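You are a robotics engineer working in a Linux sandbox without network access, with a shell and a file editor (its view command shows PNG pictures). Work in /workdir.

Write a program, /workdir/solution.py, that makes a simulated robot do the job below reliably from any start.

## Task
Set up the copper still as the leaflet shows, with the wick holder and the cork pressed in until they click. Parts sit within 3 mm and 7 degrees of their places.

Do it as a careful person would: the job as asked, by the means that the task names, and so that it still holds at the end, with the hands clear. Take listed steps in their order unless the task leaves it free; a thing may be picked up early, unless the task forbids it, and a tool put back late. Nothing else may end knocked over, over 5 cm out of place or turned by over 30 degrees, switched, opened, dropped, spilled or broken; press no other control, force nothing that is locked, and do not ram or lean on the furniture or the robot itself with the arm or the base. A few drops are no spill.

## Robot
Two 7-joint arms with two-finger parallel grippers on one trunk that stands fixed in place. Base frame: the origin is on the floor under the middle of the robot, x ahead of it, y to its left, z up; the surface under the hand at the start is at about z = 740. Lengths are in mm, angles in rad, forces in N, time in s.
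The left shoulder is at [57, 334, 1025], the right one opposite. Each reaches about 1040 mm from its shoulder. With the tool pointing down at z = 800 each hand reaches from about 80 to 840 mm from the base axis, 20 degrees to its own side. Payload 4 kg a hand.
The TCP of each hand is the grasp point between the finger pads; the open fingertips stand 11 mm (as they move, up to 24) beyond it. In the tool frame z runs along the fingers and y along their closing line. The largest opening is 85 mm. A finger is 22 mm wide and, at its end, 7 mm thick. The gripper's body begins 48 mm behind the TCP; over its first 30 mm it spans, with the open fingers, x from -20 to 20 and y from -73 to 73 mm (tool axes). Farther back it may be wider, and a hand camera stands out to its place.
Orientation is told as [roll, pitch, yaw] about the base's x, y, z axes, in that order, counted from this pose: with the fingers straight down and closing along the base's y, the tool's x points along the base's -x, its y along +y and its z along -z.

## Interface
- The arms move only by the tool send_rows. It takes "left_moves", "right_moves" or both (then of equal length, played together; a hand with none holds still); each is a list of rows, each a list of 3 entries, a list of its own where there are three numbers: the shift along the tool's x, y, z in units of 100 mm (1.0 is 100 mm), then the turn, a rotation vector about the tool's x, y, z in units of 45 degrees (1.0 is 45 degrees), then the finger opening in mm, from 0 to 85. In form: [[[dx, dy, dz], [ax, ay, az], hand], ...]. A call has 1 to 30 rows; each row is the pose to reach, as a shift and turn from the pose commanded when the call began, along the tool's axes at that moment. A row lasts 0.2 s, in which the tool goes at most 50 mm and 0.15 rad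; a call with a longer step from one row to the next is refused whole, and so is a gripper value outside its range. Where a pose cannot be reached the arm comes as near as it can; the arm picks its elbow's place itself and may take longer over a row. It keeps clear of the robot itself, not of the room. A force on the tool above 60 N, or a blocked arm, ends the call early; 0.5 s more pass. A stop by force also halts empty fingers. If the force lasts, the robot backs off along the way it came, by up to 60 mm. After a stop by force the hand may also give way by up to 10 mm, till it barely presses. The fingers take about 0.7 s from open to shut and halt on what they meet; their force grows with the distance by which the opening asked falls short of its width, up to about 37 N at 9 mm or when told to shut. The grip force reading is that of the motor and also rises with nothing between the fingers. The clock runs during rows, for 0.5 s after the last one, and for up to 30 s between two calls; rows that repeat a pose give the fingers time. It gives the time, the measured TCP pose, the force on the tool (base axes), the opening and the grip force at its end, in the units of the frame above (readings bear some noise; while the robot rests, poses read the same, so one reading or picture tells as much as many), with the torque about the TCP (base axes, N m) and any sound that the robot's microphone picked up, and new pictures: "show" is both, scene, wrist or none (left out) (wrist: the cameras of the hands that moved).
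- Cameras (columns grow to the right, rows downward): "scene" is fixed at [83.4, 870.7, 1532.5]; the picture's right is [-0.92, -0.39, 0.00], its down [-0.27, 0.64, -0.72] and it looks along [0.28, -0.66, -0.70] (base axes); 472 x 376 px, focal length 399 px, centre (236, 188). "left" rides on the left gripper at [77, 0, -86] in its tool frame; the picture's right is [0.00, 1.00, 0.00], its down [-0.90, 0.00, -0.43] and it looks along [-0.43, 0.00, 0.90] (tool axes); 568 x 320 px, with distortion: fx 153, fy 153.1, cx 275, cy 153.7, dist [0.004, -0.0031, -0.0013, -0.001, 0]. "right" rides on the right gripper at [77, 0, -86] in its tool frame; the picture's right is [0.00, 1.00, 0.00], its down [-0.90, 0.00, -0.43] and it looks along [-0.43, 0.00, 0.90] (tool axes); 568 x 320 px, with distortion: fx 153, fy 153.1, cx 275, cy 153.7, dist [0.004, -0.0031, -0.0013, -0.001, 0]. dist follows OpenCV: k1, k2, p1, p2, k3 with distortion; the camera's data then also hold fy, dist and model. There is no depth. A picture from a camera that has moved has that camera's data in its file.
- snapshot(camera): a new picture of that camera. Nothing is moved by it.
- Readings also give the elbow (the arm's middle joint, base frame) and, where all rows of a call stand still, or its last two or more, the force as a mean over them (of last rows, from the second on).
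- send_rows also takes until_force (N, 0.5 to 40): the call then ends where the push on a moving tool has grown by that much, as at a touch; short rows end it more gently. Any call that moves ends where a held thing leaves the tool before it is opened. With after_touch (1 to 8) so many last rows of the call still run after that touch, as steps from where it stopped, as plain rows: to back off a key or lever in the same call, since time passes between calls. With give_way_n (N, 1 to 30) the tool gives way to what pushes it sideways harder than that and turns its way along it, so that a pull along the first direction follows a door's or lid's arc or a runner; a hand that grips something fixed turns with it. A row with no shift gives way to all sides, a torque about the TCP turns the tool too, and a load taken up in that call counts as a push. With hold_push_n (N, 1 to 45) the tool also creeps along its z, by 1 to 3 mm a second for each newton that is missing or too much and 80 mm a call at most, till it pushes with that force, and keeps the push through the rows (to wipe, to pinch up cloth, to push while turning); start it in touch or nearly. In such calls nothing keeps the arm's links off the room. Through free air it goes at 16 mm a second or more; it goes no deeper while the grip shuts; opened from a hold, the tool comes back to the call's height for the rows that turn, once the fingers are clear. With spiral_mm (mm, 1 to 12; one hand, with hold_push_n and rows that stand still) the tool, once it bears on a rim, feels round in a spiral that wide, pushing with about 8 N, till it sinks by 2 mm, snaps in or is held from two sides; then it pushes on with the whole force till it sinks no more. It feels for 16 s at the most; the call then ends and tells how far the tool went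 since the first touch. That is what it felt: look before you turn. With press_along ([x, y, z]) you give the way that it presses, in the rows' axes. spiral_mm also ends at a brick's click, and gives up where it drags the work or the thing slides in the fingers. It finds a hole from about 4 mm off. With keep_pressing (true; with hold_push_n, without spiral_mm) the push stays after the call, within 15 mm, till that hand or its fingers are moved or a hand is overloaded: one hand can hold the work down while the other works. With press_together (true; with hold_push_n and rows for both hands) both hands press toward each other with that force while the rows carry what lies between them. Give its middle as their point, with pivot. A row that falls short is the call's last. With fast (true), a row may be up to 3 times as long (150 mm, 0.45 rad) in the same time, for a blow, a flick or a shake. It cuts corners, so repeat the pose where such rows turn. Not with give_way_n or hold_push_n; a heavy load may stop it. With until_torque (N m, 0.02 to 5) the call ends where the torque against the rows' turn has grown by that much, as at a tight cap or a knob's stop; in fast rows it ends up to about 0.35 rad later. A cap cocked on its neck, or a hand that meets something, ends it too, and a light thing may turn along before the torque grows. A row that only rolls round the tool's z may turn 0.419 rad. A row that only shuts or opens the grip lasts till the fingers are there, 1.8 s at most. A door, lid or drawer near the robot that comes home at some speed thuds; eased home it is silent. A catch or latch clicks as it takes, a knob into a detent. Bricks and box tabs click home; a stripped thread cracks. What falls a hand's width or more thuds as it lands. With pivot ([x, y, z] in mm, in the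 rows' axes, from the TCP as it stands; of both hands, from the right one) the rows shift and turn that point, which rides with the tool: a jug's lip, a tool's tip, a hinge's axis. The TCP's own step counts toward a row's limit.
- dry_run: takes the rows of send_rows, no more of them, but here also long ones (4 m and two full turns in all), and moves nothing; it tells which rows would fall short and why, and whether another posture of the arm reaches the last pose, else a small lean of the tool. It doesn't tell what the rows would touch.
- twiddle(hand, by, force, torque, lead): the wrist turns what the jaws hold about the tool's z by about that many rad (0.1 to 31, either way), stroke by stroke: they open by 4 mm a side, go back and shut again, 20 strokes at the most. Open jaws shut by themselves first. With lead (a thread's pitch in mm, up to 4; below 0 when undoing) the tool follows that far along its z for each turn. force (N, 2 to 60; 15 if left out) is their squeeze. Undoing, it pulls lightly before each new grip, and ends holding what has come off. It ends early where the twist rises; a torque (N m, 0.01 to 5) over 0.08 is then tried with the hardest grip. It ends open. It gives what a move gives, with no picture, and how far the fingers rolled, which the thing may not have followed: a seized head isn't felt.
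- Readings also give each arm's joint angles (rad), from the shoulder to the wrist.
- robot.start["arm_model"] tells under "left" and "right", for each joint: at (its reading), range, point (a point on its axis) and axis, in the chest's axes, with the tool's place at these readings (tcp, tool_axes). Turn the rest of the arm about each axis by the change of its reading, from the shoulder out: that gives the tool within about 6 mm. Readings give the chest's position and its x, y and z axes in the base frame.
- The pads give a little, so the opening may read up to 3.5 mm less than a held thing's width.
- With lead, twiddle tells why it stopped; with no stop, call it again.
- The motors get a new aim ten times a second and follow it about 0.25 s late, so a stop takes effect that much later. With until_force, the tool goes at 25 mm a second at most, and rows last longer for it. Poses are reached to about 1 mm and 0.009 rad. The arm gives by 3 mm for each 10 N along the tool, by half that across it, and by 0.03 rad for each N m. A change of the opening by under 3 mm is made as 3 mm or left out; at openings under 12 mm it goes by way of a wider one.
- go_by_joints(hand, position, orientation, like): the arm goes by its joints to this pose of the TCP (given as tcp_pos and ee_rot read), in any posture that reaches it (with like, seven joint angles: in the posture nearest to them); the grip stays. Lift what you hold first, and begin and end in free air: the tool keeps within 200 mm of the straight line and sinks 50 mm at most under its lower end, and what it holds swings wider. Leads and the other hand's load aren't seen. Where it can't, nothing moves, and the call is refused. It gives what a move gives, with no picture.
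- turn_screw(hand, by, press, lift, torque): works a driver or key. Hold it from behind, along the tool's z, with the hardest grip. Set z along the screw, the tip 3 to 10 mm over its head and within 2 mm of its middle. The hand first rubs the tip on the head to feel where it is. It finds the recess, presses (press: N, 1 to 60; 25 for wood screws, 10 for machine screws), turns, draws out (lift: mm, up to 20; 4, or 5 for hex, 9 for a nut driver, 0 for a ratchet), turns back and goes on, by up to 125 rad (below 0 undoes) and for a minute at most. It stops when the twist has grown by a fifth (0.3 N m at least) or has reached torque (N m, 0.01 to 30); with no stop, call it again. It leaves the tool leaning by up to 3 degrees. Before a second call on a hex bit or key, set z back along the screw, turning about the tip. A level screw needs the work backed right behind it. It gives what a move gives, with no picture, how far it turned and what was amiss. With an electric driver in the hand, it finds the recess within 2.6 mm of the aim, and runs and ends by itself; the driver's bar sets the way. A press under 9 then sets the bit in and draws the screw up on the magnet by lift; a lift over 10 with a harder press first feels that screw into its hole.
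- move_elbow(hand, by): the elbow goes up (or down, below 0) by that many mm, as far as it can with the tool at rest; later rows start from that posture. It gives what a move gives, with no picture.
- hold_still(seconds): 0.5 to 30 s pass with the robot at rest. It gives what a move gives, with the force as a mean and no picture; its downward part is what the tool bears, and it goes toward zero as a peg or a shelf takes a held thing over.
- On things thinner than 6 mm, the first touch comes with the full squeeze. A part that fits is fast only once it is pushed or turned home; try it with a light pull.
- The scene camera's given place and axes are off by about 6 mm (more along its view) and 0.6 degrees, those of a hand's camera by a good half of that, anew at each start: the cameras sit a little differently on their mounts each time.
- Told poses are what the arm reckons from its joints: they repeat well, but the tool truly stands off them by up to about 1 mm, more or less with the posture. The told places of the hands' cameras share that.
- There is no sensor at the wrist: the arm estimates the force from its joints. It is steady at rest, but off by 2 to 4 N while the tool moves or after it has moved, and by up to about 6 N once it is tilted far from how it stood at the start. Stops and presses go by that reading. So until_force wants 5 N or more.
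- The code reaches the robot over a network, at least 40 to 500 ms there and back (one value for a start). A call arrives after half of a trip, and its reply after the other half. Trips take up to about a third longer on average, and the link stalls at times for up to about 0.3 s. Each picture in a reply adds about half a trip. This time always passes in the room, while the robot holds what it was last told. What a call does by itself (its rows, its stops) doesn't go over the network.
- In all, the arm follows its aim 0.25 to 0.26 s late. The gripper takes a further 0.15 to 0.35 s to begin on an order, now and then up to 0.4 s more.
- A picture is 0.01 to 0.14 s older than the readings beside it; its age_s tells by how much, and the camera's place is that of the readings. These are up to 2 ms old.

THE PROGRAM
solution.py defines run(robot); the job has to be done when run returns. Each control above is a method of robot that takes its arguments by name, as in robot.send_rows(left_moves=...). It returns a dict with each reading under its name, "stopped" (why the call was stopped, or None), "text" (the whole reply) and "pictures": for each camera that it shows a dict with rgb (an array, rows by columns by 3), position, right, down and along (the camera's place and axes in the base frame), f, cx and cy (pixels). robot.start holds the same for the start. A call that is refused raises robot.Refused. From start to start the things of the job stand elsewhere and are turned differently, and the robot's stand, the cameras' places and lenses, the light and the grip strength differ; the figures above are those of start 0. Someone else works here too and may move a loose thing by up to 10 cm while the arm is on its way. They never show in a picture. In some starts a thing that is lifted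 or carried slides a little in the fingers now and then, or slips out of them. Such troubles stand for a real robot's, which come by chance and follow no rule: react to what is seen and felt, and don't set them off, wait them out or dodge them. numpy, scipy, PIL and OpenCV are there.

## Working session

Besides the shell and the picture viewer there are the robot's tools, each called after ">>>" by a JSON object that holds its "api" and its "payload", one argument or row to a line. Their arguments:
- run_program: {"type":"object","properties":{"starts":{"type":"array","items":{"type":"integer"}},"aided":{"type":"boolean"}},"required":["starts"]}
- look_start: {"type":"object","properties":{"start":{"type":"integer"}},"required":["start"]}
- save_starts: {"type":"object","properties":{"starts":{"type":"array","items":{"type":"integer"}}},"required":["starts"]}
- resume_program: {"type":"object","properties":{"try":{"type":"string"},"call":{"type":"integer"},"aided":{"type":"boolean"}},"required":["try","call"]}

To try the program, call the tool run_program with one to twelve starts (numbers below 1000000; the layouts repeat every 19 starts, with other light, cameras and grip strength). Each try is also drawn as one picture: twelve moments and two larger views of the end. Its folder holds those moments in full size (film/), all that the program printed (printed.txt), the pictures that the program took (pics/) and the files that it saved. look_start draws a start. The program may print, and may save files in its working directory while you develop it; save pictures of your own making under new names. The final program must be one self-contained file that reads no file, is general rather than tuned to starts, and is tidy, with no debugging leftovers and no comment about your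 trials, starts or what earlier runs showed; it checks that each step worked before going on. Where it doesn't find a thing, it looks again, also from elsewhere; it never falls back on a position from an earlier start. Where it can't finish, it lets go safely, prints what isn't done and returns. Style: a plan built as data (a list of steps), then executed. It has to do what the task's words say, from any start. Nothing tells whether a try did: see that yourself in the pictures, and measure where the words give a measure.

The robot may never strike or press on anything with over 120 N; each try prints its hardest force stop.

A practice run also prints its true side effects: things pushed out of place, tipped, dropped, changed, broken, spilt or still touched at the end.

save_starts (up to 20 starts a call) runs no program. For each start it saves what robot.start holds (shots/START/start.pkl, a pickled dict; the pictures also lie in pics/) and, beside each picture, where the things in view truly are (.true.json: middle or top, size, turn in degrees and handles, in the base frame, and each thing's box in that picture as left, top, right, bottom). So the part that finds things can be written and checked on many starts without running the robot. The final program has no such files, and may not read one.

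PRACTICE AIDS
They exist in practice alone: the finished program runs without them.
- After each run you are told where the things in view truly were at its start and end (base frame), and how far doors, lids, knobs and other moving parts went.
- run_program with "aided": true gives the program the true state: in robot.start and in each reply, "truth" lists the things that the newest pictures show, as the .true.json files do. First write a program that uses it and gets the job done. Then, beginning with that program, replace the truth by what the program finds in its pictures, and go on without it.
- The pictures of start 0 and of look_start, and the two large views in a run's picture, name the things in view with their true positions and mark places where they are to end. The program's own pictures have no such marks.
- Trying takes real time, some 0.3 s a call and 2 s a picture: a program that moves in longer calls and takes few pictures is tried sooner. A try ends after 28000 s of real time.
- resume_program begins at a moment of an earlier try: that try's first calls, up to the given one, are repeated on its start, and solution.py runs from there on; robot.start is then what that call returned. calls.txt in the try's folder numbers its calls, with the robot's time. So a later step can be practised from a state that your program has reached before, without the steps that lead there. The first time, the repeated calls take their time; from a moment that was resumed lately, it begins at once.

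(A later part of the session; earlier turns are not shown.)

>>> {"api": "run_program", "payload": {
  "starts": [5,9,14,18,20,21]
}}

```text
start 5: the program ran to its end; ended at 681 s after 406 calls; force stops 0; side effects: cs column is still touched; picture: runs/013_start5/film.png
truly, at the start (base frame, mm): still board middle [604.0, -42.0, 756.0], turned 64.0 degrees; spirit lamp middle [404.0, 198.0, 753.0], turned -29.0 degrees; iron leg middle [381.0, 129.0, 786.0], turned -87.0 degrees; iron leg middle [383.0, 82.0, 786.0], turned -87.0 degrees; iron leg middle [386.0, 35.0, 786.0], turned -87.0 degrees; trivet ring middle [681.0, 331.0, 746.0], turned 4.0 degrees; copper boiler middle [646.0, 179.0, 774.0], turned -87.0 degrees; sieve plate middle [363.0, 411.0, 748.0], turned -163.0 degrees; copper column middle [622.0, 440.0, 768.0], turned -3.0 degrees; lavender basket middle [539.0, 198.0, 763.0], turned -12.0 degrees; onion dome middle [467.0, 306.0, 770.0], turned 141.0 degrees; blue flask middle [369.0, -235.0, 765.0], turned -147.0 degrees; small funnel middle [497.0, -288.0, 756.0], turned 142.0 degrees; cooler tripod middle [367.0, -322.0, 786.0], turned -2.0 degrees; cooler can middle [472.0, -368.0, 787.0], turned 156.0 degrees; cooling coil middle [724.0, -464.0, 761.0], turned 111.0 degrees
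truly, at the end (base frame, mm): still board middle [603.0, -40.0, 756.0], turned 64.0 degrees; spirit lamp middle [576.0, -95.0, 771.0], turned -69.0 degrees; iron leg middle [529.0, -73.0, 792.0], turned -101.0 degrees; iron leg middle [580.0, -147.0, 792.0], turned -100.0 degrees; iron leg middle [619.0, -66.0, 792.0], turned -126.0 degrees; trivet ring middle [583.0, -91.0, 818.0], turned -56.0 degrees; copper boiler middle [577.0, -96.0, 850.0], turned -117.0 degrees; sieve plate middle [577.0, -96.0, 885.0], turned -106.0 degrees; copper column middle [577.0, -96.0, 946.0], turned -103.0 degrees; lavender basket middle [539.0, 198.0, 763.0], turned -12.0 degrees; onion dome middle [467.0, 306.0, 770.0], turned 141.0 degrees; blue flask middle [633.0, 26.0, 783.0], turned -24.0 degrees; cooler tripod middle [639.0, 30.0, 804.0], turned -56.0 degrees; cooler can middle [633.0, 25.0, 889.0], turned -94.0 degrees; cooling coil middle [633.0, 26.0, 895.0], turned -141.0 degrees; cooler lid middle [422.0, -512.0, 750.0], turned -38.0 degrees
75 END survey cpu 40 set()
406 END column Trouble('the column does not go in') 
406 END cpu 63 t 681.3

start 9: the program ran to its end; ended at 214 s after 110 calls; force stops 0; side effects: cs burner is still touched; picture: runs/013_start9/film.png
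truly, at the start (base frame, mm): still board middle [580.0, 16.0, 756.0], turned -86.0 degrees; spirit lamp middle [331.0, 101.0, 753.0], turned -126.0 degrees; iron leg middle [399.0, 161.0, 786.0], turned -90.0 degrees; iron leg middle [399.0, 114.0, 786.0], turned -90.0 degrees; iron leg middle [399.0, 67.0, 786.0], turned -90.0 degrees; trivet ring middle [683.0, 453.0, 746.0], turned -56.0 degrees; copper boiler middle [618.0, 254.0, 774.0], turned 96.0 degrees; sieve plate middle [333.0, 179.0, 748.0], turned -17.0 degrees; copper column middle [368.0, 373.0, 768.0], turned 84.0 degrees; lavender basket middle [535.0, 425.0, 763.0], turned -168.0 degrees; onion dome middle [394.0, 278.0, 770.0], turned -2.0 degrees; blue flask middle [502.0, -328.0, 765.0], turned -111.0 degrees; small funnel middle [322.0, -5.0, 756.0], turned 47.0 degrees; cooler tripod middle [352.0, -309.0, 786.0], turned 25.0 degrees; cooler can middle [365.0, -494.0, 787.0], turned -92.0 degrees; cooling coil middle [484.0, -217.0, 761.0], turned 75.0 degrees
truly, at the end (base frame, mm): still board middle [574.0, 8.0, 756.0], turned -86.0 degrees; spirit lamp middle [575.0, 77.0, 797.0], turned -123.0 degrees; iron leg middle [399.0, 161.0, 786.0], turned -90.0 degrees; iron leg middle [399.0, 114.0, 786.0], turned -90.0 degrees; iron leg middle [399.0, 67.0, 786.0], turned -90.0 degrees; trivet ring middle [683.0, 453.0, 746.0], turned -56.0 degrees; copper boiler middle [618.0, 254.0, 774.0], turned 96.0 degrees; sieve plate middle [333.0, 179.0, 748.0], turned -17.0 degrees; copper column middle [368.0, 373.0, 768.0], turned 84.0 degrees; lavender basket middle [535.0, 425.0, 763.0], turned -168.0 degrees; onion dome middle [394.0, 278.0, 770.0], turned -2.0 degrees; small funnel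 middle [322.0, -5.0, 756.0], turned 47.0 degrees; cooler tripod middle [352.0, -309.0, 786.0], turned 25.0 degrees; cooler can middle [365.0, -494.0, 787.0], turned -92.0 degrees; cooling coil middle [484.0, -217.0, 761.0], turned 75.0 degrees; cooler lid middle [628.0, -490.0, 750.0], turned 13.0 degrees
74 END survey cpu 37 set()
110 END lamp Trouble('the lamp does not go in') 
110 END cpu 43 t 213.8

start 14: the program ran to its end; ended at 542 s after 331 calls; force stops 0; side effects: cs sieve is still touched; picture: runs/013_start14/film.png
truly, at the start (base frame, mm): still board middle [589.0, -30.0, 756.0], turned 93.0 degrees; spirit lamp middle [355.0, 173.0, 753.0], turned -121.0 degrees; iron leg middle [346.0, 64.0, 786.0], turned -98.0 degrees; iron leg middle [340.0, 17.0, 786.0], turned -98.0 degrees; iron leg middle [334.0, -29.0, 786.0], turned -98.0 degrees; trivet ring middle [613.0, 396.0, 746.0], turned -47.0 degrees; copper boiler middle [568.0, 224.0, 774.0], turned -18.0 degrees; sieve plate middle [339.0, 322.0, 748.0], turned -69.0 degrees; copper column middle [442.0, 218.0, 768.0], turned 14.0 degrees; lavender basket middle [482.0, 494.0, 763.0], turned 105.0 degrees; onion dome middle [443.0, 63.0, 770.0], turned -28.0 degrees; blue flask middle [487.0, -479.0, 765.0], turned 156.0 degrees; small funnel middle [367.0, -372.0, 756.0], turned -176.0 degrees; cooler tripod middle [444.0, -225.0, 786.0], turned -141.0 degrees; cooler can middle [672.0, -337.0, 787.0], turned -157.0 degrees; cooling coil middle [376.0, -505.0, 761.0], turned 98.0 degrees
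truly, at the end (base frame, mm): still board middle [589.0, -30.0, 756.0], turned 93.0 degrees; trivet ring middle [597.0, -84.0, 818.0], turned -27.0 degrees; copper boiler middle [594.0, -91.0, 850.0], turned -48.0 degrees; sieve plate middle [339.0, 321.0, 783.0], turned -69.0 degrees; copper column middle [442.0, 218.0, 768.0], turned 14.0 degrees; lavender basket middle [482.0, 494.0, 763.0], turned 105.0 degrees; onion dome middle [443.0, 63.0, 770.0], turned -28.0 degrees; blue flask middle [584.0, 42.0, 783.0], turned -145.0 degrees; small funnel middle [583.0, 42.0, 812.0], turned -57.0 degrees; cooler tripod middle [589.0, 36.0, 804.0], turned -147.0 degrees; cooling coil middle [376.0, -505.0, 761.0], turned 98.0 degrees; cooler lid middle [444.0, -382.0, 750.0], turned 31.0 degrees; swan neck pipe middle [565.0, -349.0, 790.0], turned -82.0 degrees; thermometer middle [404.0, -124.0, 756.0], turned 81.0 degrees; bored cork middle [498.0, -309.0, 750.0], turned -43.0 degrees; small parts rest middle [327.0, -76.0, 753.0], turned -98.0 degrees
73 END survey cpu 31 set()
331 END sieve Trouble("the right camera can't get a view") 
331 END cpu 56 t 542.0

start 18: the program ran to its end; ended at 706 s after 352 calls; force stops 0; side effects: none; picture: runs/013_start18/film.png
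truly, at the start (base frame, mm): still board middle [518.0, -51.0, 756.0], turned -95.0 degrees; spirit lamp middle [317.0, 225.0, 753.0], turned -99.0 degrees; iron leg middle [349.0, 111.0, 786.0], turned -90.0 degrees; iron leg middle [349.0, 64.0, 786.0], turned -90.0 degrees; iron leg middle [349.0, 17.0, 786.0], turned -90.0 degrees; trivet ring middle [527.0, 409.0, 746.0], turned 37.0 degrees; copper boiler middle [584.0, 188.0, 774.0], turned 141.0 degrees; sieve plate middle [317.0, 368.0, 748.0], turned -85.0 degrees; copper column middle [448.0, 278.0, 768.0], turned 128.0 degrees; lavender basket middle [361.0, 465.0, 763.0], turned 65.0 degrees; onion dome middle [440.0, 164.0, 770.0], turned -79.0 degrees; blue flask middle [346.0, -241.0, 765.0], turned 166.0 degrees; small funnel middle [396.0, -77.0, 756.0], turned 170.0 degrees; cooler tripod middle [347.0, -344.0, 786.0], turned 101.0 degrees; cooler can middle [346.0, -548.0, 787.0], turned 145.0 degrees; cooling coil middle [610.0, -527.0, 761.0], turned 65.0 degrees
truly, at the end (base frame, mm): still board middle [515.0, -54.0, 756.0], turned -96.0 degrees; spirit lamp middle [522.0, 9.0, 771.0], turned -129.0 degrees; iron leg middle [573.0, 3.0, 792.0], turned -121.0 degrees; iron leg middle [500.0, 55.0, 792.0], turned -99.0 degrees; iron leg middle [491.0, -34.0, 792.0], turned -110.0 degrees; trivet ring middle [518.0, 16.0, 818.0], turned 24.0 degrees; copper boiler middle [521.0, 8.0, 850.0], turned 131.0 degrees; sieve plate middle [522.0, 8.0, 879.0], turned -26.0 degrees; copper column middle [448.0, 278.0, 768.0], turned 128.0 degrees; lavender basket middle [361.0, 465.0, 763.0], turned 65.0 degrees; onion dome middle [440.0, 164.0, 770.0], turned -79.0 degrees; blue flask middle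 [508.0, -125.0, 783.0], turned 137.0 degrees; small funnel middle [509.0, -125.0, 812.0], turned 140.0 degrees; cooler tripod middle [504.0, -130.0, 804.0], turned 144.0 degrees; cooler can middle [509.0, -124.0, 889.0], turned 86.0 degrees; cooling coil middle [610.0, -527.0, 761.0], turned 65.0 degrees
75 END survey cpu 37 set()
352 END coil Trouble('the right arm finds no free way') 
352 END cpu 64 t 705.0

start 20: the program ran to its end; ended at 692 s after 399 calls; force stops 0; side effects: none; picture: runs/013_start20/film.png
truly, at the start (base frame, mm): still board middle [500.0, 20.0, 756.0], turned -90.0 degrees; spirit lamp middle [658.0, 111.0, 753.0], turned 66.0 degrees; iron leg middle [359.0, 153.0, 786.0], turned -90.0 degrees; iron leg middle [358.0, 106.0, 786.0], turned -90.0 degrees; iron leg middle [358.0, 59.0, 786.0], turned -90.0 degrees; trivet ring middle [493.0, 398.0, 746.0], turned 95.0 degrees; copper boiler middle [567.0, 227.0, 774.0], turned 93.0 degrees; sieve plate middle [481.0, 536.0, 748.0], turned 122.0 degrees; copper column middle [357.0, 504.0, 768.0], turned -104.0 degrees; lavender basket middle [319.0, 338.0, 763.0], turned -12.0 degrees; onion dome middle [355.0, 234.0, 770.0], turned -71.0 degrees; blue flask middle [267.0, -104.0, 765.0], turned -19.0 degrees; small funnel middle [369.0, -192.0, 756.0], turned 66.0 degrees; cooler tripod middle [509.0, -484.0, 786.0], turned 175.0 degrees; cooler can middle [796.0, -301.0, 787.0], turned -162.0 degrees; cooling coil middle [675.0, -11.0, 761.0], turned 146.0 degrees
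truly, at the end (base frame, mm): still board middle [498.0, 13.0, 756.0], turned -91.0 degrees; trivet ring middle [494.0, 67.0, 818.0], turned 149.0 degrees; copper boiler middle [498.0, 74.0, 850.0], turned 72.0 degrees; sieve plate middle [499.0, 74.0, 879.0], turned 54.0 degrees; copper column middle [357.0, 504.0, 768.0], turned -104.0 degrees; lavender basket middle [319.0, 338.0, 763.0], turned -12.0 degrees; onion dome middle [355.0, 234.0, 770.0], turned -71.0 degrees; blue flask middle [497.0, -58.0, 783.0], turned 0.0 degrees; small funnel middle [497.0, -58.0, 812.0], turned 98.0 degrees; cooler tripod middle [494.0, -66.0, 804.0], turned 149.0 degrees; cooler can middle [497.0, -60.0, 889.0], turned -131.0 degrees; cooling coil middle [484.0, -161.0, 760.0], turned -146.0 degrees; cooler lid middle [359.0, -448.0, 750.0], turned -158.0 degrees; swan neck pipe middle [555.0, -236.0, 790.0], turned -91.0 degrees; thermometer middle [365.0, -335.0, 756.0], turned -31.0 degrees; bored cork middle [305.0, 80.0, 750.0], turned -7.0 degrees
74 END survey cpu 33 set()
385 TROUBLE the coil slipped out of the fingers
395 seek coil 0.43 [ 453.7 -108.1  760.5] 90.0
399 END coil Trouble('the left arm finds no free way') 
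399 END cpu 72 t 691.6

start 21: the program ran to its end; ended at 225 s after 106 calls; force stops 0; side effects: cs burner is still touched; picture: runs/013_start21/film.png
truly, at the start (base frame, mm): still board middle [533.0, 38.0, 756.0], turned -92.0 degrees; spirit lamp middle [345.0, 409.0, 753.0], turned -180.0 degrees; iron leg middle [370.0, 158.0, 786.0], turned -87.0 degrees; iron leg middle [372.0, 111.0, 786.0], turned -87.0 degrees; iron leg middle [375.0, 64.0, 786.0], turned -87.0 degrees; trivet ring middle [754.0, 404.0, 746.0], turned 161.0 degrees; copper boiler middle [638.0, 248.0, 774.0], turned -92.0 degrees; sieve plate middle [354.0, 253.0, 748.0], turned 168.0 degrees; copper column middle [601.0, 371.0, 768.0], turned -137.0 degrees; lavender basket middle [437.0, 480.0, 763.0], turned 98.0 degrees; onion dome middle [461.0, 276.0, 770.0], turned 5.0 degrees; blue flask middle [445.0, -173.0, 765.0], turned 87.0 degrees; small funnel middle [475.0, -456.0, 756.0], turned 4.0 degrees; cooler tripod middle [531.0, -185.0, 786.0], turned -56.0 degrees; cooler can middle [515.0, -343.0, 787.0], turned -52.0 degrees; cooling coil middle [541.0, -393.0, 760.0], turned -20.0 degrees
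truly, at the end (base frame, mm): still board middle [524.0, 43.0, 756.0], turned -91.0 degrees; spirit lamp middle [534.0, 99.0, 801.0], turned 136.0 degrees; iron leg middle [370.0, 158.0, 786.0], turned -87.0 degrees; iron leg middle [372.0, 111.0, 786.0], turned -87.0 degrees; iron leg middle [375.0, 64.0, 786.0], turned -87.0 degrees; trivet ring middle [754.0, 404.0, 746.0], turned 161.0 degrees; copper boiler middle [638.0, 248.0, 774.0], turned -92.0 degrees; sieve plate middle [354.0, 253.0, 748.0], turned 168.0 degrees; copper column middle [601.0, 371.0, 768.0], turned -137.0 degrees; lavender basket middle [437.0, 480.0, 763.0], turned 98.0 degrees; onion dome middle [461.0, 276.0, 770.0], turned 5.0 degrees; blue flask middle [445.0, -173.0, 765.0], turned 87.0 degrees; small funnel middle [475.0, -456.0, 756.0], turned 4.0 degrees; cooler tripod middle [531.0, -185.0, 786.0], turned -56.0 degrees; cooler can middle [515.0, -343.0, 787.0], turned -52.0 degrees; cooling coil middle [541.0, -393.0, 760.0], turned -20.0 degrees
74 END survey cpu 37 set()
106 END lamp Trouble('the lamp does not go in') 
106 END cpu 41 t 225.2
```

```bash
cd /workdir && cat runs/013_start5/notes.txt | cut -c1-330 | grep -v "^[0-9]* hold"
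```

```text
12 overview [ 300.0 -628.0] [990.0 572.0] 0.95 [762.0   1.0] 0.94 [601.0 -44.0] 64
22 calibrate [np.float64(0.8), np.float64(0.49)] [603.7 -43.5] [ 0.8 -1.8 -4.1] [-0.5  0.3  0.1]
56 calibrate [np.float64(0.74), np.float64(0.44)] [602.5 -41.8] [ 1.0 -3.1 -3.1] [-0.1  0.4 -0.0]
75 END survey cpu 40 set()
75 STEP lamp
80 sight lamp 0.75 [ 2.2 -1.5  0.6] 0.0
80 plan  right [1.8 0.0 0.0] tilts [0.0 0.0] w 20.4 35.4 35.4
82 hover 0.73 [-0.5  0.4  0.0]
84 grip [0.2 0.0 0.3] [ 0.3  0.1 -0.2] gap -0.4 [-0.5 -0.6  2.4]
88 sight board 0.79 [ 1.8 -1.5  0.0] -0.0
92 insert err [-1.0 -0.1] left 1.3 [-2.2 -0.5  3.2] [-1.0  0.0  0.0] True
97 inspect 0.7 moved [0.3 0.9] off [-0.8  0.7  0.5] tilt 2.2
97 STEP flask
99 sight flask 0.65 [ 0.2 -0.8  1.2] 0.0
99 plan  right [0.7 0.1 0.2] tilts [14.0 14.0] w 34 49 49
101 hover 0.73 [-1.4 -0.2  0.4]
103 grip [1.1 0.1 1.1] [1.1 0.2 0.9] gap 0.1 [0.7 0.6 1.4]
108 slid
108 sight board 0.77 [-0.9  0.0  0.6] 0.3
112 insert err [0.8 0.5] left 0.5 [-0.9 -0.5  7.8] [ 12.0 -20.0   7.0] False
117 inspect 0.69 moved [-0.6 -0.1] off [0.4 0.3 2.4] tilt 2.2
117 STEP wick holder
119 sight wick holder 0.63 [ 0.6 -1.3 -0.1] 3.5
119 plan  right [2.3 0.4 1.7] tilts [18.0 72.0] w 17.4 32.4 32.4
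121 hover 0.65 [-2.1 -0.0  0.7]
123 grip [-0.3 -0.1  0.3] [-0.4 -0.0  0.4] gap 0.5 [ 2.1 -0.3  1.8]
128 sight board 0.74 [ 0.5 -0.2 -0.1] -0.0
128 sight lamp 0.69 [ 0.5 -0.7  0.2] 0.0
128 parent lamp [-0.1  0.3]
132 insert err [0.4 0.4] left 3.3 [-2.0 -1.0  4.2] [43.0  5.0 42.0] True
134 spiral [-0.7  2.2 -4.4] [-2.9 -2.3  5.4] 6 ['the right tool went since the first touch: [-1.0, 1.9, -7.2]', 'heard: snap', 'stopped in row 10 (right hand): it sank and bears again, or is held from two sides; the commanded pose is now the measured one']
140 press 1.8 1.3 [-12.1  -6.3  37.9] ["stopped in row 10 (right hand): the force on the tool changed by as much as was asked; the commanded pose now lies on the row's line, as far along as the tool got"] []
145 inspect 0.75 moved [0.9 0.1] off [ 0.5  0.9 -0.1] tilt 0.7
145 STEP funnel
147 sight funnel 0.85 [ 0.4 -0.8  0.8] 0.0
147 plan  right [1.3 0.1 0.0] tilts [0.0 0.0] w 34 49 49
149 hover 0.84 [-0.8 -0.6  0.0]
151 grip [ 0.3  0.5 -0.2] [ 0.4  0.5 -0.2] gap 0.1 [ 0.1 -0.5  2.0]
155 sight board 0.8 [-0.0 -0.1 -0.2] 0.0
155 sight flask 0.75 [-0.2  0.0  0.2] 0.0
155 parent flask [-0.2  0.7]
159 insert err [ 0.6 -0.1] left -2.0 [-0.7  0.0  4.0] [ -9.0 -14.0  18.0] False
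164 inspect 0.87 moved [-0.7 -0.8] off [-0.3 -0.1 -0.2] tilt 1.1
164 STEP first leg
166 sight first leg 0.66 [1.5 1.1 1.3] 0.0
166 plan  right [0.6 0.0 0.0] tilts [0.0 0.0] w 14.8 29.8 29.8
168 hover 0.71 [-0.6  0.2  0.0]
170 grip [0.3 0.6 0.9] [ 0.5  0.4 -0.1] gap 0.0 [-0.6  0.4  1.3]
174 sight board 0.76 [ 0.8  0.5 -0.2] -0.0
178 insert err [-1.1  0.9] left -0.1 [-0.8  0.6  1.7] [0.0 3.0 3.0] True
183 inspect 0.69 moved [ 1.0 -1.0] off [-0.1 -0.3  0.8] tilt 0.3
183 STEP second leg
185 sight second leg 0.74 [1.5 0.4 1.4] 0.0
185 plan  right [0.6 0.0 0.0] tilts [0.0 0.0] w 14.8 29.8 29.8
187 hover 0.72 [-1.0  0.1  0.0]
189 grip [ 0.5  1.7 -0.3] [ 0.6  1.2 -0.6] gap 0.0 [-1.7  1.0  2.2]
193 sight board 0.84 [-0.4  0.4  0.0] -0.1
197 insert err [-0.4  0.2] left 0.1 [-2.2  1.1  3.0] [-12.0  11.0   1.0] True
202 inspect 0.7 moved [ 2.2 -1.3] off [ 1.6 -1.0  1.2] tilt 1.6
202 STEP third leg
204 sight third leg 0.71 [ 2.4 -1.4  0.9] 0.0
204 plan  right [0.6 0.0 0.0] tilts [0.0 0.0] w 14.8 29.8 29.8
206 hover 0.74 [-0.6  0.1  0.0]
208 grip [ 1.4  2.5 -0.1] [0.9 2.4 0.1] gap 0.0 [-0.7  0.1  1.7]
212 sight board 0.78 [-0.6 -0.4 -0.7] 0.1
216 insert err [0.4 0.1] left 8.7 [-3.1  1.1  0.3] [-2.0 -3.0  2.0] True
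218 spiral [-0.4  0.5 -0.1] [-1.0  0.5  2.4] 3 ['the right tool went since the first touch: [-0.6, 0.2, -8.8]', 'stopped in row 10 (right hand): it sank and bears again, or is held from two sides; the commanded pose is now the measured one']
224 inspect 0.68 moved [ 3.6 -0.7] off [ 3.5 -0.2  1.9] tilt 2.4
224 STEP trivet
228 sight trivet 0.44 [-0.0  0.4 -4.0] -0.1
228 plan  left [1.5 0.3 0.0] tilts [0.0 0.0] w 6.2 21.2 21.2
230 hover 0.48 [0.3 0.7 0.0]
232 grip [-0.1  1.1 -1.2] [ 0.0  1.1 -1.3] gap -0.6 [-1.1  0.2 -0.3]
236 sight board 0.73 [-1.3  1.0 -0.7] -0.2
240 insert err [ 0.4 -0.9] left 5.6 [-3.2 -0.6  0.5] [ 12.0 -25.0  20.0] True
242 spiral [ 0.3 -1.1  4.2] [ 0.6 -0.7  6.5] 18 ['the left tool went since the first touch: [-0.5, 0.0, -1.3]']
248 insert err [ 0.9 -0.7] left 4.6 [-1.9 -0.9  0.9] [  4.0 -17.0  -8.0] True
250 spiral [-0.5  4.5 -1.7] [-0.8 -0.4  0.7] 8 ['the left tool went since the first touch: [-0.6, 4.5, -6.5]', 'stopped in row 10 (left hand): it sank and bears again, or is held from two sides; the commanded pose is now the measured one']
251 slid
256 inspect 0.67 moved [-0.2 -0.6] off [-1.4  2.4  1.8] tilt 0.4
256 STEP tripod
260 sight tripod 0.81 [ 1.0 -0.3  1.3] 3.6
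260 plan  right [1.1 0.2 0.2] tilts [14.0 14.0] w 56.4 71.4 71.4
262 hover 0.74 [-1.0 -0.0  0.3]
264 grip [ 0.3 -0.7 -0.6] [ 0.5 -1.0 -0.8] gap -0.8 [ 0.8 -0.2  1.9]
268 sight board 0.79 [-0.1  0.6 -1.6] 0.4
281 insert err [0.9 0.5] left 5.4 [-0.9 -0.8  0.2] [-3.0  3.0  7.0] True
283 spiral [-0.2 -0.1 -0.9] [-1.7 -0.7  1.4] 3 ['the right tool went since the first touch: [-1.2, -0.4, -6.4]', 'stopped in row 10 (right hand): it sank and bears again, or is held from two sides; the commanded pose is now the measured one']
289 inspect 0.7 moved [ 0.7 -1.8] off [ 0.7 -1.6  0.9] tilt 1.2
289 STEP boiler
293 sight boiler 0.61 [ 1.0 -0.6  1.1] 0.0
293 plan  left [0.9 0.0 0.2] tilts [0.0 0.0] w 58 73 73
295 hover 0.65 [-0.4  0.1  0.0]
297 grip [-0.6 -1.0  1.8] [ 0.3 -0.8  0.1] gap -0.4 [-1.5  1.4  2.5]
301 sight board 0.73 [-1.3  1.8 -0.9] -0.1
301 sight trivet 0.65 [ 0.1 -0.0  1.2] 0.0
301 parent trivet [-0.3  0.1]
305 insert err [1.2 0.9] left -0.9 [-1.2  0.0 -1.1] [ 9.0 -8.0 -9.0] True
310 inspect 0.69 moved [-0.8 -0.4] off [0.2 0.6 0.8] tilt 1.1
310 STEP can
315 sight can 0.66 [1.0 1.0 1.5] 0.0
315 plan  right [0.6 0.1 0.0] tilts [14.0 14.0] w 58.4 73.4 73.4
317 hover 0.69 [-1.2 -0.0 -0.3]
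319 grip [ 0.8 -0.6 -0.7] [ 0.8 -0.3 -0.8] gap -1.2 [-0.5 -1.0  3.6]
323 sight board 0.83 [ 1.0 -2.0 -0.7] 0.2
323 sight tripod 0.71 [0.5 1.6 0.9] 0.0
323 parent tripod [1.4 0.2]
327 insert err [ 1.5 -0.4] left 7.4 [-0.4 -0.6  1.8] [-1.0  1.0  4.0] True
329 spiral [-1.6  2.1 -0.8] [-0.9 -1.7 -1.0] 8 ['the right tool went since the first touch: [-3.7, 2.3, -8.0]', 'stopped in row 10 (right hand): it sank and bears again, or is held from two sides; the commanded pose is now the measured one']
335 inspect 0.61 moved [-1.2  1.1] off [-1.3  3.4  0.2] tilt 1.8
335 STEP sieve
339 sight sieve 0.45 [ 1.1 -0.0 -0.5] 0.0
339 plan  left [1.6 0.5 1.3] tilts [14.0 14.0] w 12 27 22
341 hover 0.64 [-1.8 -1.6 -0.5]
343 grip [-0.3 -0.6  0.2] [-0.1 -0.5 -0.1] gap 0.0 [-1.5 -0.4 -0.6]
347 slid
347 sight board 0.76 [-1.1  2.1 -0.6] -0.1
347 sight boiler 0.66 [ 0.9 -0.9  1.4] 0.0
347 parent boiler [ 1.1 -0.3]
351 insert err [0.4 0.4] left 4.5 [-3.0  1.1 -0.7] [ -8.0 -26.0  -7.0] True
356 inspect 0.59 moved [-0.2 -0.4] off [ 1.4 -0.3  2.1] tilt 1.0
356 STEP coil
360 sight coil 0.66 [0.5 0.2 0.0] 0.1
360 plan  right [0.8 0.9 2.9] tilts [20.0 86.0] w 16 31 31
362 hover 0.69 [-0.9 -0.9 -0.2]
364 grip [ 1.3 -1.5 -0.9] [ 1.2 -1.2 -1.8] gap 1.9 [ 0.2 -0.1  0.7]
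368 slid
368 sight board 0.86 [ 0.9 -2.0 -1.6] 0.0
368 sight can 0.47 [-0.6 -0.5 -0.9] 0.0
368 parent can [-1.8  2.8]
372 insert err [-1.1  1.8] left 15.5 [ 2.2  2.1 -0.8] [ 5.0  9.0 33.0] True
374 spiral [ 1.7 -1.8 -3.3] [4.7 3.4 8.0] 18 ['the right tool went since the first touch: [1.9, -2.7, -1.3]']
375 slid
381 inspect 0.57 moved [-0.0  0.3] off [ 2.7 -9.7 -2.2] tilt 0.5
381 STEP column
385 sight column 0.69 [ 0.5 -1.1  3.5] 0.0
385 plan  left [0.6 0.1 0.0] tilts [14.0 14.0] w 58 73 73
387 hover 0.57 [-0.5  0.3 -0.1]
389 grip [ 0.6 -0.0 -0.7] [ 0.4 -0.2 -0.9] gap 0.0 [-0.5  0.7  1.7]
393 sight board 0.76 [-0.8  2.4 -1.1] -0.1
393 sight boiler 0.62 [ 0.2  0.7 -2.0] 0.0
393 parent boiler [ 1.2 -0.1]
406 END column Trouble('the column does not go in') 
406 END cpu 63 t 681.3
```

```bash
cd /workdir && cat runs/013_start9/notes.txt | cut -c1-400; cat nv.py; cat vt.py
```

```text
12 overview [ 300.0 -574.0] [996.0 620.0] 0.73 [756.0 124.0] 0.99 [582.0  17.0] -86
23 calibrate [np.float64(0.81), np.float64(0.5)] [581.7  17.1] [-4.1 -0.3 -3.1] [-0.3  0.2 -0.8]
55 calibrate [np.float64(0.77), np.float64(0.46)] [580.7  15.7] [-2.0 -0.8  2.4] [-0.2 -0.0  0.1]
74 END survey cpu 37 set()
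74 STEP lamp
79 sight lamp 0.7 [2.2 1.8 0.9] 0.0
79 plan  right [1.8 0.0 0.0] tilts [0.0 0.0] w 20.4 35.4 35.4
81 hover 0.7 [-0.4  0.5  0.0]
83 grip [ 0.1 -0.0 -0.1] [-0.2  0.1  0.2] gap -0.4 [ 1.7 -1.1  0.4]
84 hold gripped 0.67 [-0.1  0.0 -0.1] [-0.0  0.0] 0.71 [ 1.7  0.0 -2.9] [1.0 0.0] tip 3.5 gap 20.0
87 hold view 0.6 [-0.3  0.0 -0.3] [-0.1  0.0] 0.72 [ 0.6  0.3 -2.9] [0.0 0.0] tip 2.8 gap 20.0
87 slid
87 sight board 0.75 [1.5 1.4 0.2] 0.7
89 hold above 0.71 [ 0.1 -0.0  0.0] [0.0 0.0] 0.74 [ 1.0 -0.1 -1.0] [ 0.8 -0.0] tip 1.6 gap 20.0
91 insert err [0.5 0.2] left 3.0 [ 0.8 -0.9  1.2] [ 5.0  6.0 11.0] True
92 hold rim 0.71 [ 0.2 -0.0  0.1] [ 0.0 -0.0] 0.75 [ 1.3 -0.1 -1.0] [2.3 0.0] tip 2.3 gap 20.0
93 spiral [ 2.3 -3.7  2.5] [-1.2  7.3  5.8] 17 ['the right tool went since the first touch: [1.8, -4.0, -0.6]']
94 hold after 0.71 [ 0.2 -0.0  0.1] [0.0 0.0] 0.75 [ 1.2 -0.3 -1.1] [1.5 0.0] tip 2.1 gap 20.0
97 hold above 0.67 [0.1 0.4 0.0] [ 0.1 -0.0] 0.74 [ 1.1  0.3 -1.3] [4.7 0.0] tip 3.3 gap 20.0
99 insert err [ 0.7 -0.3] left 6.2 [-0.9 -0.1 -0.7] [-15.0   2.0  24.0] True
100 hold rim 0.69 [0.1 0.2 0.1] [ 0.0 -0.0] 0.73 [ 1.2 -0.1 -1.1] [ 1.8 -0.0] tip 2.1 gap 20.0
101 spiral [-4.8 -7.2  2.2] [6.4 3.9 7.0] 18 ['the right tool went since the first touch: [-5.6, -6.7, -4.0]']
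102 hold after 0.64 [0.3 0.1 0.1] [-0.0 -0.0] 0.75 [ 2.0 -0.3 -1.6] [ 1.0 -0.0] tip 2.8 gap 19.2
102 slid
105 hold above 0.61 [0.2 0.1 0.1] [ 0.1 -0.0] 0.7 [ 0.6  0.2 -0.2] [ 4.5 -0.0] tip 2.3 gap 19.2
108 hold above 0.63 [0.2 0.1 0.1] [ 0.1 -0.0] 0.71 [ 0.6  0.2 -0.2] [4.2 0.0] tip 2.2 gap 19.2
110 END lamp Trouble('the lamp does not go in') 
110 END cpu 43 t 213.8
# python3 nv.py RUN regex [size] [from] [to] [raw]: sheet of the pictures that notes refer to
from vt import *
import re
def shape_of(n): return {'board':BOARD,'leaflet':LEAFLET,'leg rack':LEG_RACK,'pipe rack':PIPE_RACK}.get(n) or KINDS[n].shape
def notes(run):
    log=readlog(run);pics=[];out=[];n=0
    for name,k,r in log:
        if name=='note':
            out.append((n,k,pics[-3:]))
        else:
            n+=name!='start'
            for a,p in r.get('pictures',{}).items():
                if a!='scene': pics.append((a,p,r))
    return out,log
def mkshot(x,k):
    a,p,r=x;s=Shot(p,toolpose(r,a),r[a+'_finger_gap'],Mount(k['state']['fix'][a]));s.arm=a;return s
if __name__=='__main__':
    ims=[];a=sys.argv;size=float(a[3]) if len(a)>3 else 0;lo,hi=(int(a[4]),int(a[5])) if len(a)>5 else (0,9999)
    for run in a[1].split(','):
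      N,log=notes(run)
      for n,k,pics in N:
        if lo<=n<=hi and re.search(a[2],k['line']) and 'show' in k:
            for x in pics[-k.get('shots',1):]:
                s=mkshot(x,k);items=[(shape_of(m),p) for m,p in k['show']];sh,p=items[0]
                sz=size or np.clip(3.2*sh.reach*153/np.linalg.norm(s.eye-carry(p,sh.middle)),50,330)
                im=overlay(s,[] if len(a)>6 else items,carry(p,sh.middle),sz,300)
                cv2.putText(im,run[-2:]+' '+k['line'][:26],(2,12),0,.45,(255,255,255));ims.append(im)
    print(len(ims));sheet(ims[:24],min(6,len(ims)))
import pickle,glob,sys,time
import numpy as np
np.set_printoptions(precision=2,suppress=True,linewidth=160)
for f in sorted(glob.glob('/workdir/src/[0-9]*.py')): exec(compile(open(f).read(),f,'exec'))
def toolpose(r,n): return pose(r[n+'_tcp_pos'],Rotation.from_euler('xyz',r[n+'_ee_rot']).as_matrix()@np.diag([-1.,1,-1]))
def rundir(run): return (glob.glob(f'/workdir/runs/{run}')+glob.glob(f'/workdir/runs/{run}_*'))[0]
def readlog(run):
    f=open(rundir(run)+'/log.pkl','rb');log=[]
    try:
        while 1: log.append(pickle.load(f))
    except (EOFError,pickle.UnpicklingError): pass
    return log[0] if isinstance(log[0],list) else log
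def load(run):
    log=readlog(run);M={'left':Mount(),'right':Mount()};S=[]
    for i,(n,k,r) in enumerate(log):
        for a,p in r.get('pictures',{}).items():
            if a in M:
                s=Shot(p,toolpose(r,a),r[a+'_finger_gap'],M[a]);s.tag=r.get('tag','');s.arm=a;s.gap=r[a+'_finger_gap'];s.reply=r;s.i=i;S.append(s)
    return S,M,log
def overlay(shot,items,centre=None,size=60,out=420,gain=1.0):
    c=shot.project(carry(items[0][1],items[0][0].middle) if centre is None else np.array(centre,float))
    k=out/size;A=np.array([[k,0,out/2-k*c[0]],[0,k,out/2-k*c[1]]])
    im=cv2.warpAffine(shot.rgb[...,::-1],A,(out,out),flags=cv2.INTER_CUBIC)
    im=np.clip(255*(im/255.)**0.75*gain,0,255).astype('u1')
    for sh,pl in items:
        e=carry(inverse(pl),shot.eye)
        P,_,w=sh.outline(e,pl[2,:3],np.linalg.norm(e-sh.middle)/153/k*7)
        for (u,v),q in zip(shot.project(carry(pl,P))@A[:,:2].T+A[:,2],w):
            if abs(u)<5000 and abs(v)<5000: cv2.circle(im,(int(u*8),int(v*8)),7,(255,255,0) if q>.5 else (255,0,255),-1,cv2.LINE_AA,3)
    return im
def sheet(ims,cols,name='a'):
    ims=list(ims)
    while len(ims)%cols: ims.append(ims[0]*0)
    cv2.imwrite(f'/workdir/v/{name}.png',np.vstack([np.hstack(ims[j:j+cols]) for j in range(0,len(ims),cols)]))
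def note(*a,**k): pass
def said(r): return ''
def OFFSET(): return np.zeros(3)
```

```bash
cd /workdir && python3 nv.py 013_start9,013_start21 "hold" 110 0 110; cat runs/013_start21/notes.txt | cut -c1-300 | tail -25
```

```text
20
74 STEP lamp
76 sight lamp 0.61 [ 0.4  0.5 -0.4] 0.0
76 plan  left [2.3 0.3 0.0] tilts [14.0 14.0] w 20.4 35.4 35.4
78 hover 0.62 [ 0.1 -0.0 -0.0]
80 grip [-0.0 -0.2  0.0] [-0.1 -0.1 -0.3] gap -0.8 [-0.4 -0.1  1.1]
81 hold gripped 0.55 [-0.0  0.8 -0.1] [-0.0 -0.0] 0.62 [ 1.0  0.8 -2.0] [ 0.8 -0.0] tip 2.4 gap 19.6
84 hold view 0.6 [-0.1 -0.3 -0.2] [ 0.0 -0.0] 0.72 [ 1.9 -0.3 -3.4] [-0.1 -0.0] tip 3.8 gap 19.6
84 slid
84 sight board 0.67 [ 0.6 -0.3  0.6] 0.2
84 offset [ 0.5 -2.3]
86 hold above 0.72 [ 0.0 -0.1 -0.0] [ 0.0 -0.0] 0.71 [ 0.3 -0.1 -0.4] [ 1.0 -0.0] tip 0.9 gap 19.6
88 insert err [0.5 0.9] left 3.1 [0.4 1.3 0.1] [-14.0 -24.0  -7.0] True
89 hold rim 0.72 [-0.1 -0.1 -0.1] [ 0.0 -0.0] 0.73 [ 0.7 -0.2 -1.4] [ 1.5 -0.0] tip 2.1 gap 19.6
90 spiral [-6.0  1.5  2.2] [-6.9 -5.4  8.8] 18 ['the left tool went since the first touch: [-6.4, 0.7, -1.0]']
91 hold after 0.65 [-0.3  0.1 -0.2] [0.0 0.0] 0.67 [-0.0  0.1 -0.4] [ 4.8 -0.0] tip 2.3 gap 19.2
94 hold above 0.65 [-0.2 -0.5 -0.2] [ 0.0 -0.0] 0.67 [ 0.4 -0.5 -1.5] [ 1.7 -0.0] tip 2.0 gap 19.2
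96 insert err [ 0.1 -0.1] left 5.9 [0.4 0.6 0.9] [-16.0  -3.0   9.0] True
97 hold rim 0.64 [-0.3 -0.1 -0.2] [0.0 0.0] 0.69 [ 0.1 -0.2 -1.1] [ 4.0 -0.0] tip 2.4 gap 19.2
98 spiral [-9.3  6.8  2.1] [-0.6  0.1 -0.2] 14 ['the left tool went since the first touch: [-9.3, 6.7, -3.8]', 'stopped in row 10 (left hand): it sank and bears again, or is held from two sides; the commanded pose is now the measured one']
99 hold after 0.66 [-0.1 -0.0 -0.1] [ 0.0 -0.0] 0.7 [ 0.9  0.1 -2.3] [ 2.4 -0.0] tip 3.1 gap 19.2
101 hold above 0.57 [-0.3 -0.0 -0.2] [ 0.0 -0.0] 0.68 [ 0.2  0.0 -2.1] [ 1.7 -0.0] tip 2.4 gap 19.2
101 slid
104 hold above 0.69 [ 0.1 -0.0  0.0] [-0.0 -0.0] 0.71 [ 0.6  0.0 -0.8] [-0.3 -0.0] tip 0.8 gap 19.2
106 END lamp Trouble('the lamp does not go in') 
106 END cpu 41 t 225.2
```

View /workdir/v/a.png

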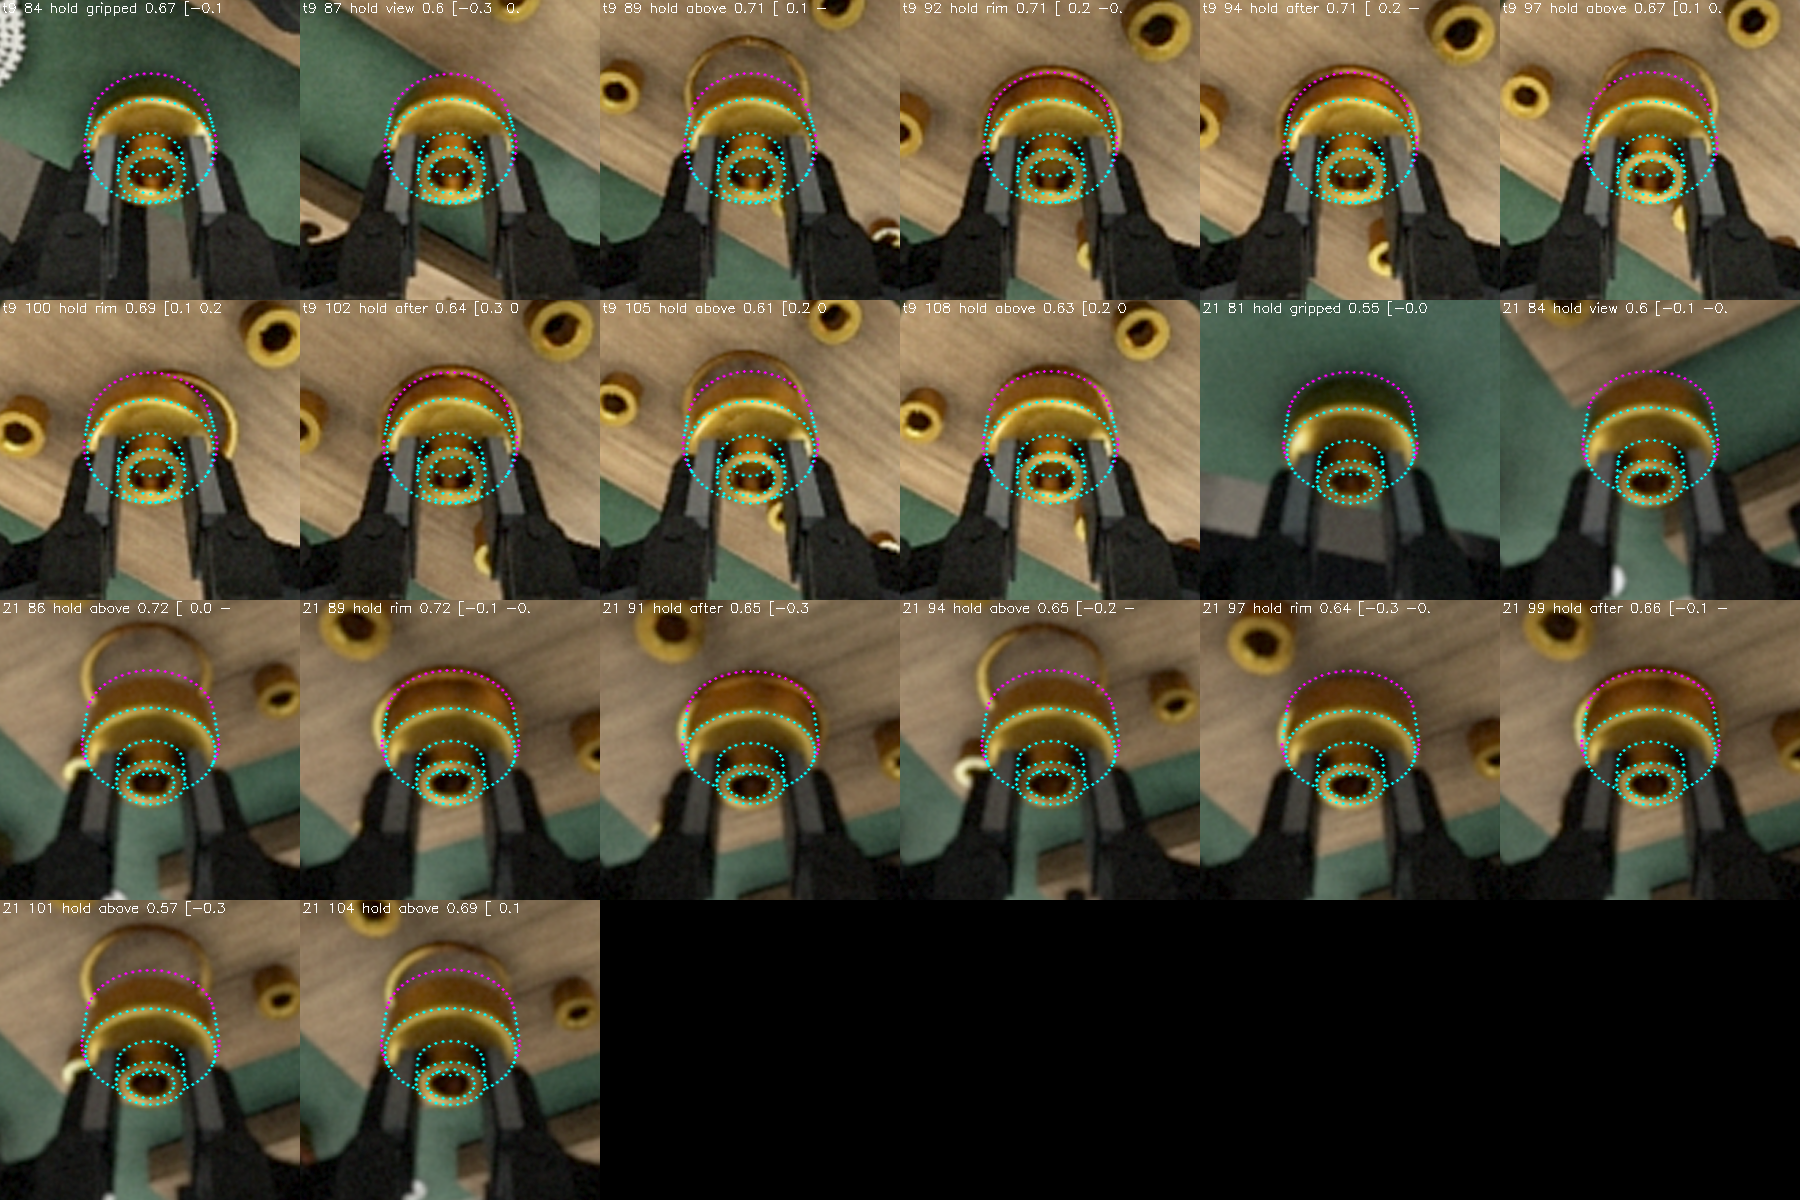

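```bash
cd /workdir && for k in 14 18 20; do echo == $k; grep -E "STEP|insert|spiral|press|slid|TROUBLE|offset|inspect" runs/013_start$k/notes.txt | cut -c1-170 | sed -e "s/'the [a-z]* tool went since the first touch//" -e "s/, 'stopped in row.*/ HELD/" | awk '{ if ($2=="STEP") printf "\n%s %s %s: ", $1,$3,$4; else if ($2=="insert") printf " | ins %s%s%s %s %s", $4,$5,$6,$7,$8; else if ($2=="inspect") {sub(/.*off/,"off"); printf " | %s",$0} else { $1=""; printf " |%s", $0 } }'; echo; done; tail -22 runs/013_start20/notes.txt | cut -c1-200
```

```text
== 14

73 lamp :  | ins [0.10.4]left -0.1 [-1.6 | off [ 0.2 -0.1  0.3] tilt 1.4
95 flask :  | ins [-0.30.2]left -0.1 [-0.3 | off [-1.1 -0.2  2.0] tilt 0.5
114 wick holder:  | ins [0.00.4]left 4.6 [ | slid | spiral [-0.7 1.9 -3.0] [-0.3 0.8 -1.8] 6 [: [-0.8, 1.3, -7.7]', 'heard: snap' HELD | press 2.3 1.9 [-11.0 -3.1 37.4] ["stopped in row 11 (right hand): the force on the tool changed by as much as was asked; the commanded pose now lies on the row's li | off [-0.2  0.0  0.3] tilt 1.1
158 funnel :  | ins [0.80.2]left -1.9 [0.6 | off [-1.3 -0.5 -0.8] tilt 1.2
177 first leg:  | ins [-0.3-0.1]left 0.1 [-0.3 | off [-0.2 -0.1  1.4] tilt 0.4
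196 second leg:  | ins [0.3-0.5] left 0.3 | off [ 0.1 -0.7  1.2] tilt 0.4
215 third leg:  | ins [-0.1-0.3]left 0.2 [-3.4 | off [ 4.1 -1.4  1.0] tilt 4.0
236 trivet :  | ins [0.1-0.5] left 0.1 | off [0.1 0.4 1.6] tilt 1.2
256 tripod :  | ins [0.4-0.4] left 6.3 | spiral [-0.5 0.7 0.0] [-1.3 1.9 -0.3] 6 [: [-0.9, 0.9, -5.9]' HELD | off [-0.5  1.8  1.4] tilt 1.2
280 boiler :  | ins [1.3-0.4] left -0.6 | off [0.8 0.6 1.1] tilt 0.9
301 can :  | ins [0.1-0.5] left -0.0 | off [ 2.1 -0.2  1.4] tilt 1.3
322 sieve : 
== 18

75 lamp :  | ins [0.00.2]left 0.2 [0.9 | off [-0.8  1.0  0.0] tilt 1.8
97 flask :  | slid | ins [-0.2-0.2]left 2.6 [ | spiral [-4.7 -2.3 1.1] [ 1.6 -4.9 6.9] 18 [: [-4.5, -2.0, -1.3]'] | off [-4.0 -2.3  1.2] tilt 0.5
120 wick holder:  | ins [0.20.1]left 4.5 [-1.4 | spiral [-5.4 -3.7 -2.8] [-1.3 2.7 -0.9] 6 [: [-5.6, -3.9, -6.7]' HELD | press 3.9 3.5 [-2.2 -1.1 38.0] ["stopped in row 10 (left hand): the force on the tool changed by as much as was asked; the commanded pose now lies on the row's line, | off [-1.7 -3.3 -0.7] tilt 0.9
163 funnel :  | ins [0.20.6]left -2.1 [1.0 | off [ 0.6  0.1 -0.4] tilt 1.2
182 first leg:  | ins [0.7-0.2] left -0.3 | off [0.5 0.1 1.4] tilt 0.4
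203 second leg:  | ins [0.3-0.3] left -0.1 | off [0.2 0.5 1.4] tilt 0.7
222 third leg:  | ins [0.2-0.4] left -0.2 | off [-0.1  0.6  1.3] tilt 0.9
241 trivet :  | ins [-0.1-0.4]left 0.3 [-0.6 | off [ 0.9 -0.9  1.1] tilt 1.4
262 tripod :  | ins [0.2-0.6] left 0.2 | off [-0.9 -2.0  1.3] tilt 1.1
283 boiler :  | ins [-1.0-0.5]left -0.6 [ | off [ 0.1 -0.9  1.0] tilt 0.6
304 can :  | ins [-0.20.2]left 0.6 [ | off [-0.2 -1.3  0.3] tilt 1.0
327 sieve :  | ins [0.40.1]left -1.1 [-0.3 | off [ 0.2 -0.5 -0.7] tilt 2.2
348 coil : 
== 20

74 lamp :  | offset [-0.4 2.3] | ins [0.1-0.9] left 0.1 | off [-1.0  1.1  0.8] tilt 1.1
93 flask :  | offset [-2.2 0.5] | ins [1.2-0.4] left -0.1 | off [-0.9  0.9  1.6] tilt 0.9
112 wick holder:  | offset [1.7 1.6] | ins [0.1-0.6] left 4.2 | spiral [-1.6 -2.8 -4.8] [2.9 4.6 0.0] 4 [: [-1.6, -2.2, -8.9]', 'heard: snap' HELD | press 2.0 1.8 [-10.6 5.4 38.6] ["stopped in row 9 (left hand): the force on the tool changed by as much as was asked; the commanded pose now lies on the row's line | off [ 0.8 -0.0  0.4] tilt 0.9
158 funnel :  | offset [-2.3 -0.3] | ins [0.80.0]left -1.8 [ | off [-1.6  0.0 -0.0] tilt 0.8
179 first leg:  | offset [-1.9 1.2] | ins [2.4-0.9] left 7.5 | spiral [ 1.8 -9.6 -1.3] [3.3 7.0 3.9] 18 [: [-0.3, -8.8, -1.4]'] | off [-0.8 -7.2  0.9] tilt 0.6
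204 second leg:  | offset [2.1 1.0] | slid | ins [0.50.1]left 12.3 [ | spiral [-1.6 -4.1 0.1] [ 1.2 -2.8 0.5] 5 [: [-2.2, -4.3, -11.9]' HELD | off [-0.1 -2.8  1.3] tilt 0.5
226 third leg:  | offset [1.9 1.3] | ins [-0.3-0.0]left 12.1 [ | spiral [-2.2 -3.9 0.0] [2.8 0.1 0.8] 5 [: [-2.0, -4.0, -12.0]' HELD | off [-0.3 -1.3  1.6] tilt 0.5
248 trivet :  | offset [ 2.3 -0.2] | ins [-0.0-0.2]left 0.1 [-0.7 | off [ 1.4 -0.7  1.5] tilt 0.9
269 tripod :  | offset [-0.8 -2.2] | ins [0.10.6]left 5.5 [ | spiral [ 2.3 0.9 -2.0] [ 0.2 -0.8 0.4] 18 [: [2.0, -0.1, -7.1]' HELD | off [ 1.3 -0.4  1.2] tilt 0.9
293 boiler :  | offset [-2.2 0.7] | ins [1.5-0.3] left -1.1 | off [0.2 0.4 1.4] tilt 1.1
314 can :  | offset [-1.4 -1.8] | ins [0.50.8]left 0.1 [ | off [0.3 0.9 1.5] tilt 1.8
335 sieve :  | offset [-0.3 2.3] | ins [1.5-0.2] left 12.7 | spiral [ 1.6 -1.0 -1.2] [-0.4 0.7 1.5] 5 [: [0.0, -0.9, -13.5]' HELD | off [ 2.1  1.3 -0.2] tilt 4.1
359 coil :  | offset [-0.7 2.2] | TROUBLE the coil slipped out of the fingers
361 plan relay left [0.8 1.2 0.0] tilts [20.0  4.0] w 42 57 57
363 hover 0.67 [-0.3 -0.2 -0.0]
365 grip [ 0.5  0.1 -0.3] [ 0.5  0.1 -0.7] gap -2.8 [ 0.3 -1.0  1.0]
366 hold gripped 0.56 [-0.1  0.4 -0.0] [0.1 0.1] 0.61 [ 0.1  1.2 -0.5] [1.0 0.0] tip 1.1 gap 39.2
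369 hold above 0.57 [-0.2 -0.7 -0.0] [0.1 0.0] 0.6 [ 0.3 -0.7  0.6] [1.9 0.0] tip 3.0 gap 39.2
374 sight coil 0.64 [ 0.9  1.4 -1.2] -1.5
374 plan  left [1.0 0.1 1.2] tilts [18.0 72.0] w 16 31 31
376 hover 0.49 [-0.7 -0.3  0.2]
378 grip [ 0.5 -0.3 -1.6] [ 0.4 -0.2 -1.5] gap 1.6 [-0.9 -0.9  1.6]
379 hold gripped 0.55 [-0.1  0.0 -0.0] [0.0 0.0] 0.6 [ 0.1  0.1 -0.1] [4.0 0.0] tip 8.2 gap 17.6
382 hold view 0.64 [-0.0 -0.0 -0.0] [0.0 0.0] 0.69 [ 0.6 -0.1  0.1] [3.0 0.0] tip 6.5 gap 17.6
382 sight board 0.8 [ 0.8  0.2 -1.1] -0.2
382 sight can 0.47 [ 0.0 -2.3 -2.5] 0.0
382 parent can [-0.6  0.3]
382 offset [-0.7  2.2]
384 hold above 0.57 [-0.0  0.1 -0.0] [ 0.0 -0.0] 0.58 [ 0.1  0.2 -0.0] [0.9 0.0] tip 2.0 gap 17.2
385 TROUBLE the coil slipped out of the fingers
395 seek coil 0.43 [ 453.7 -108.1  760.5] 90.0
399 sight coil 0.59 [ 0.9  0.9 -1.3] -0.9
399 plan relay left [0.7 0.8 0.2] tilts [14.0 14.0] w 42 52 57
399 END coil Trouble('the left arm finds no free way') 
399 END cpu 72 t 691.6
```

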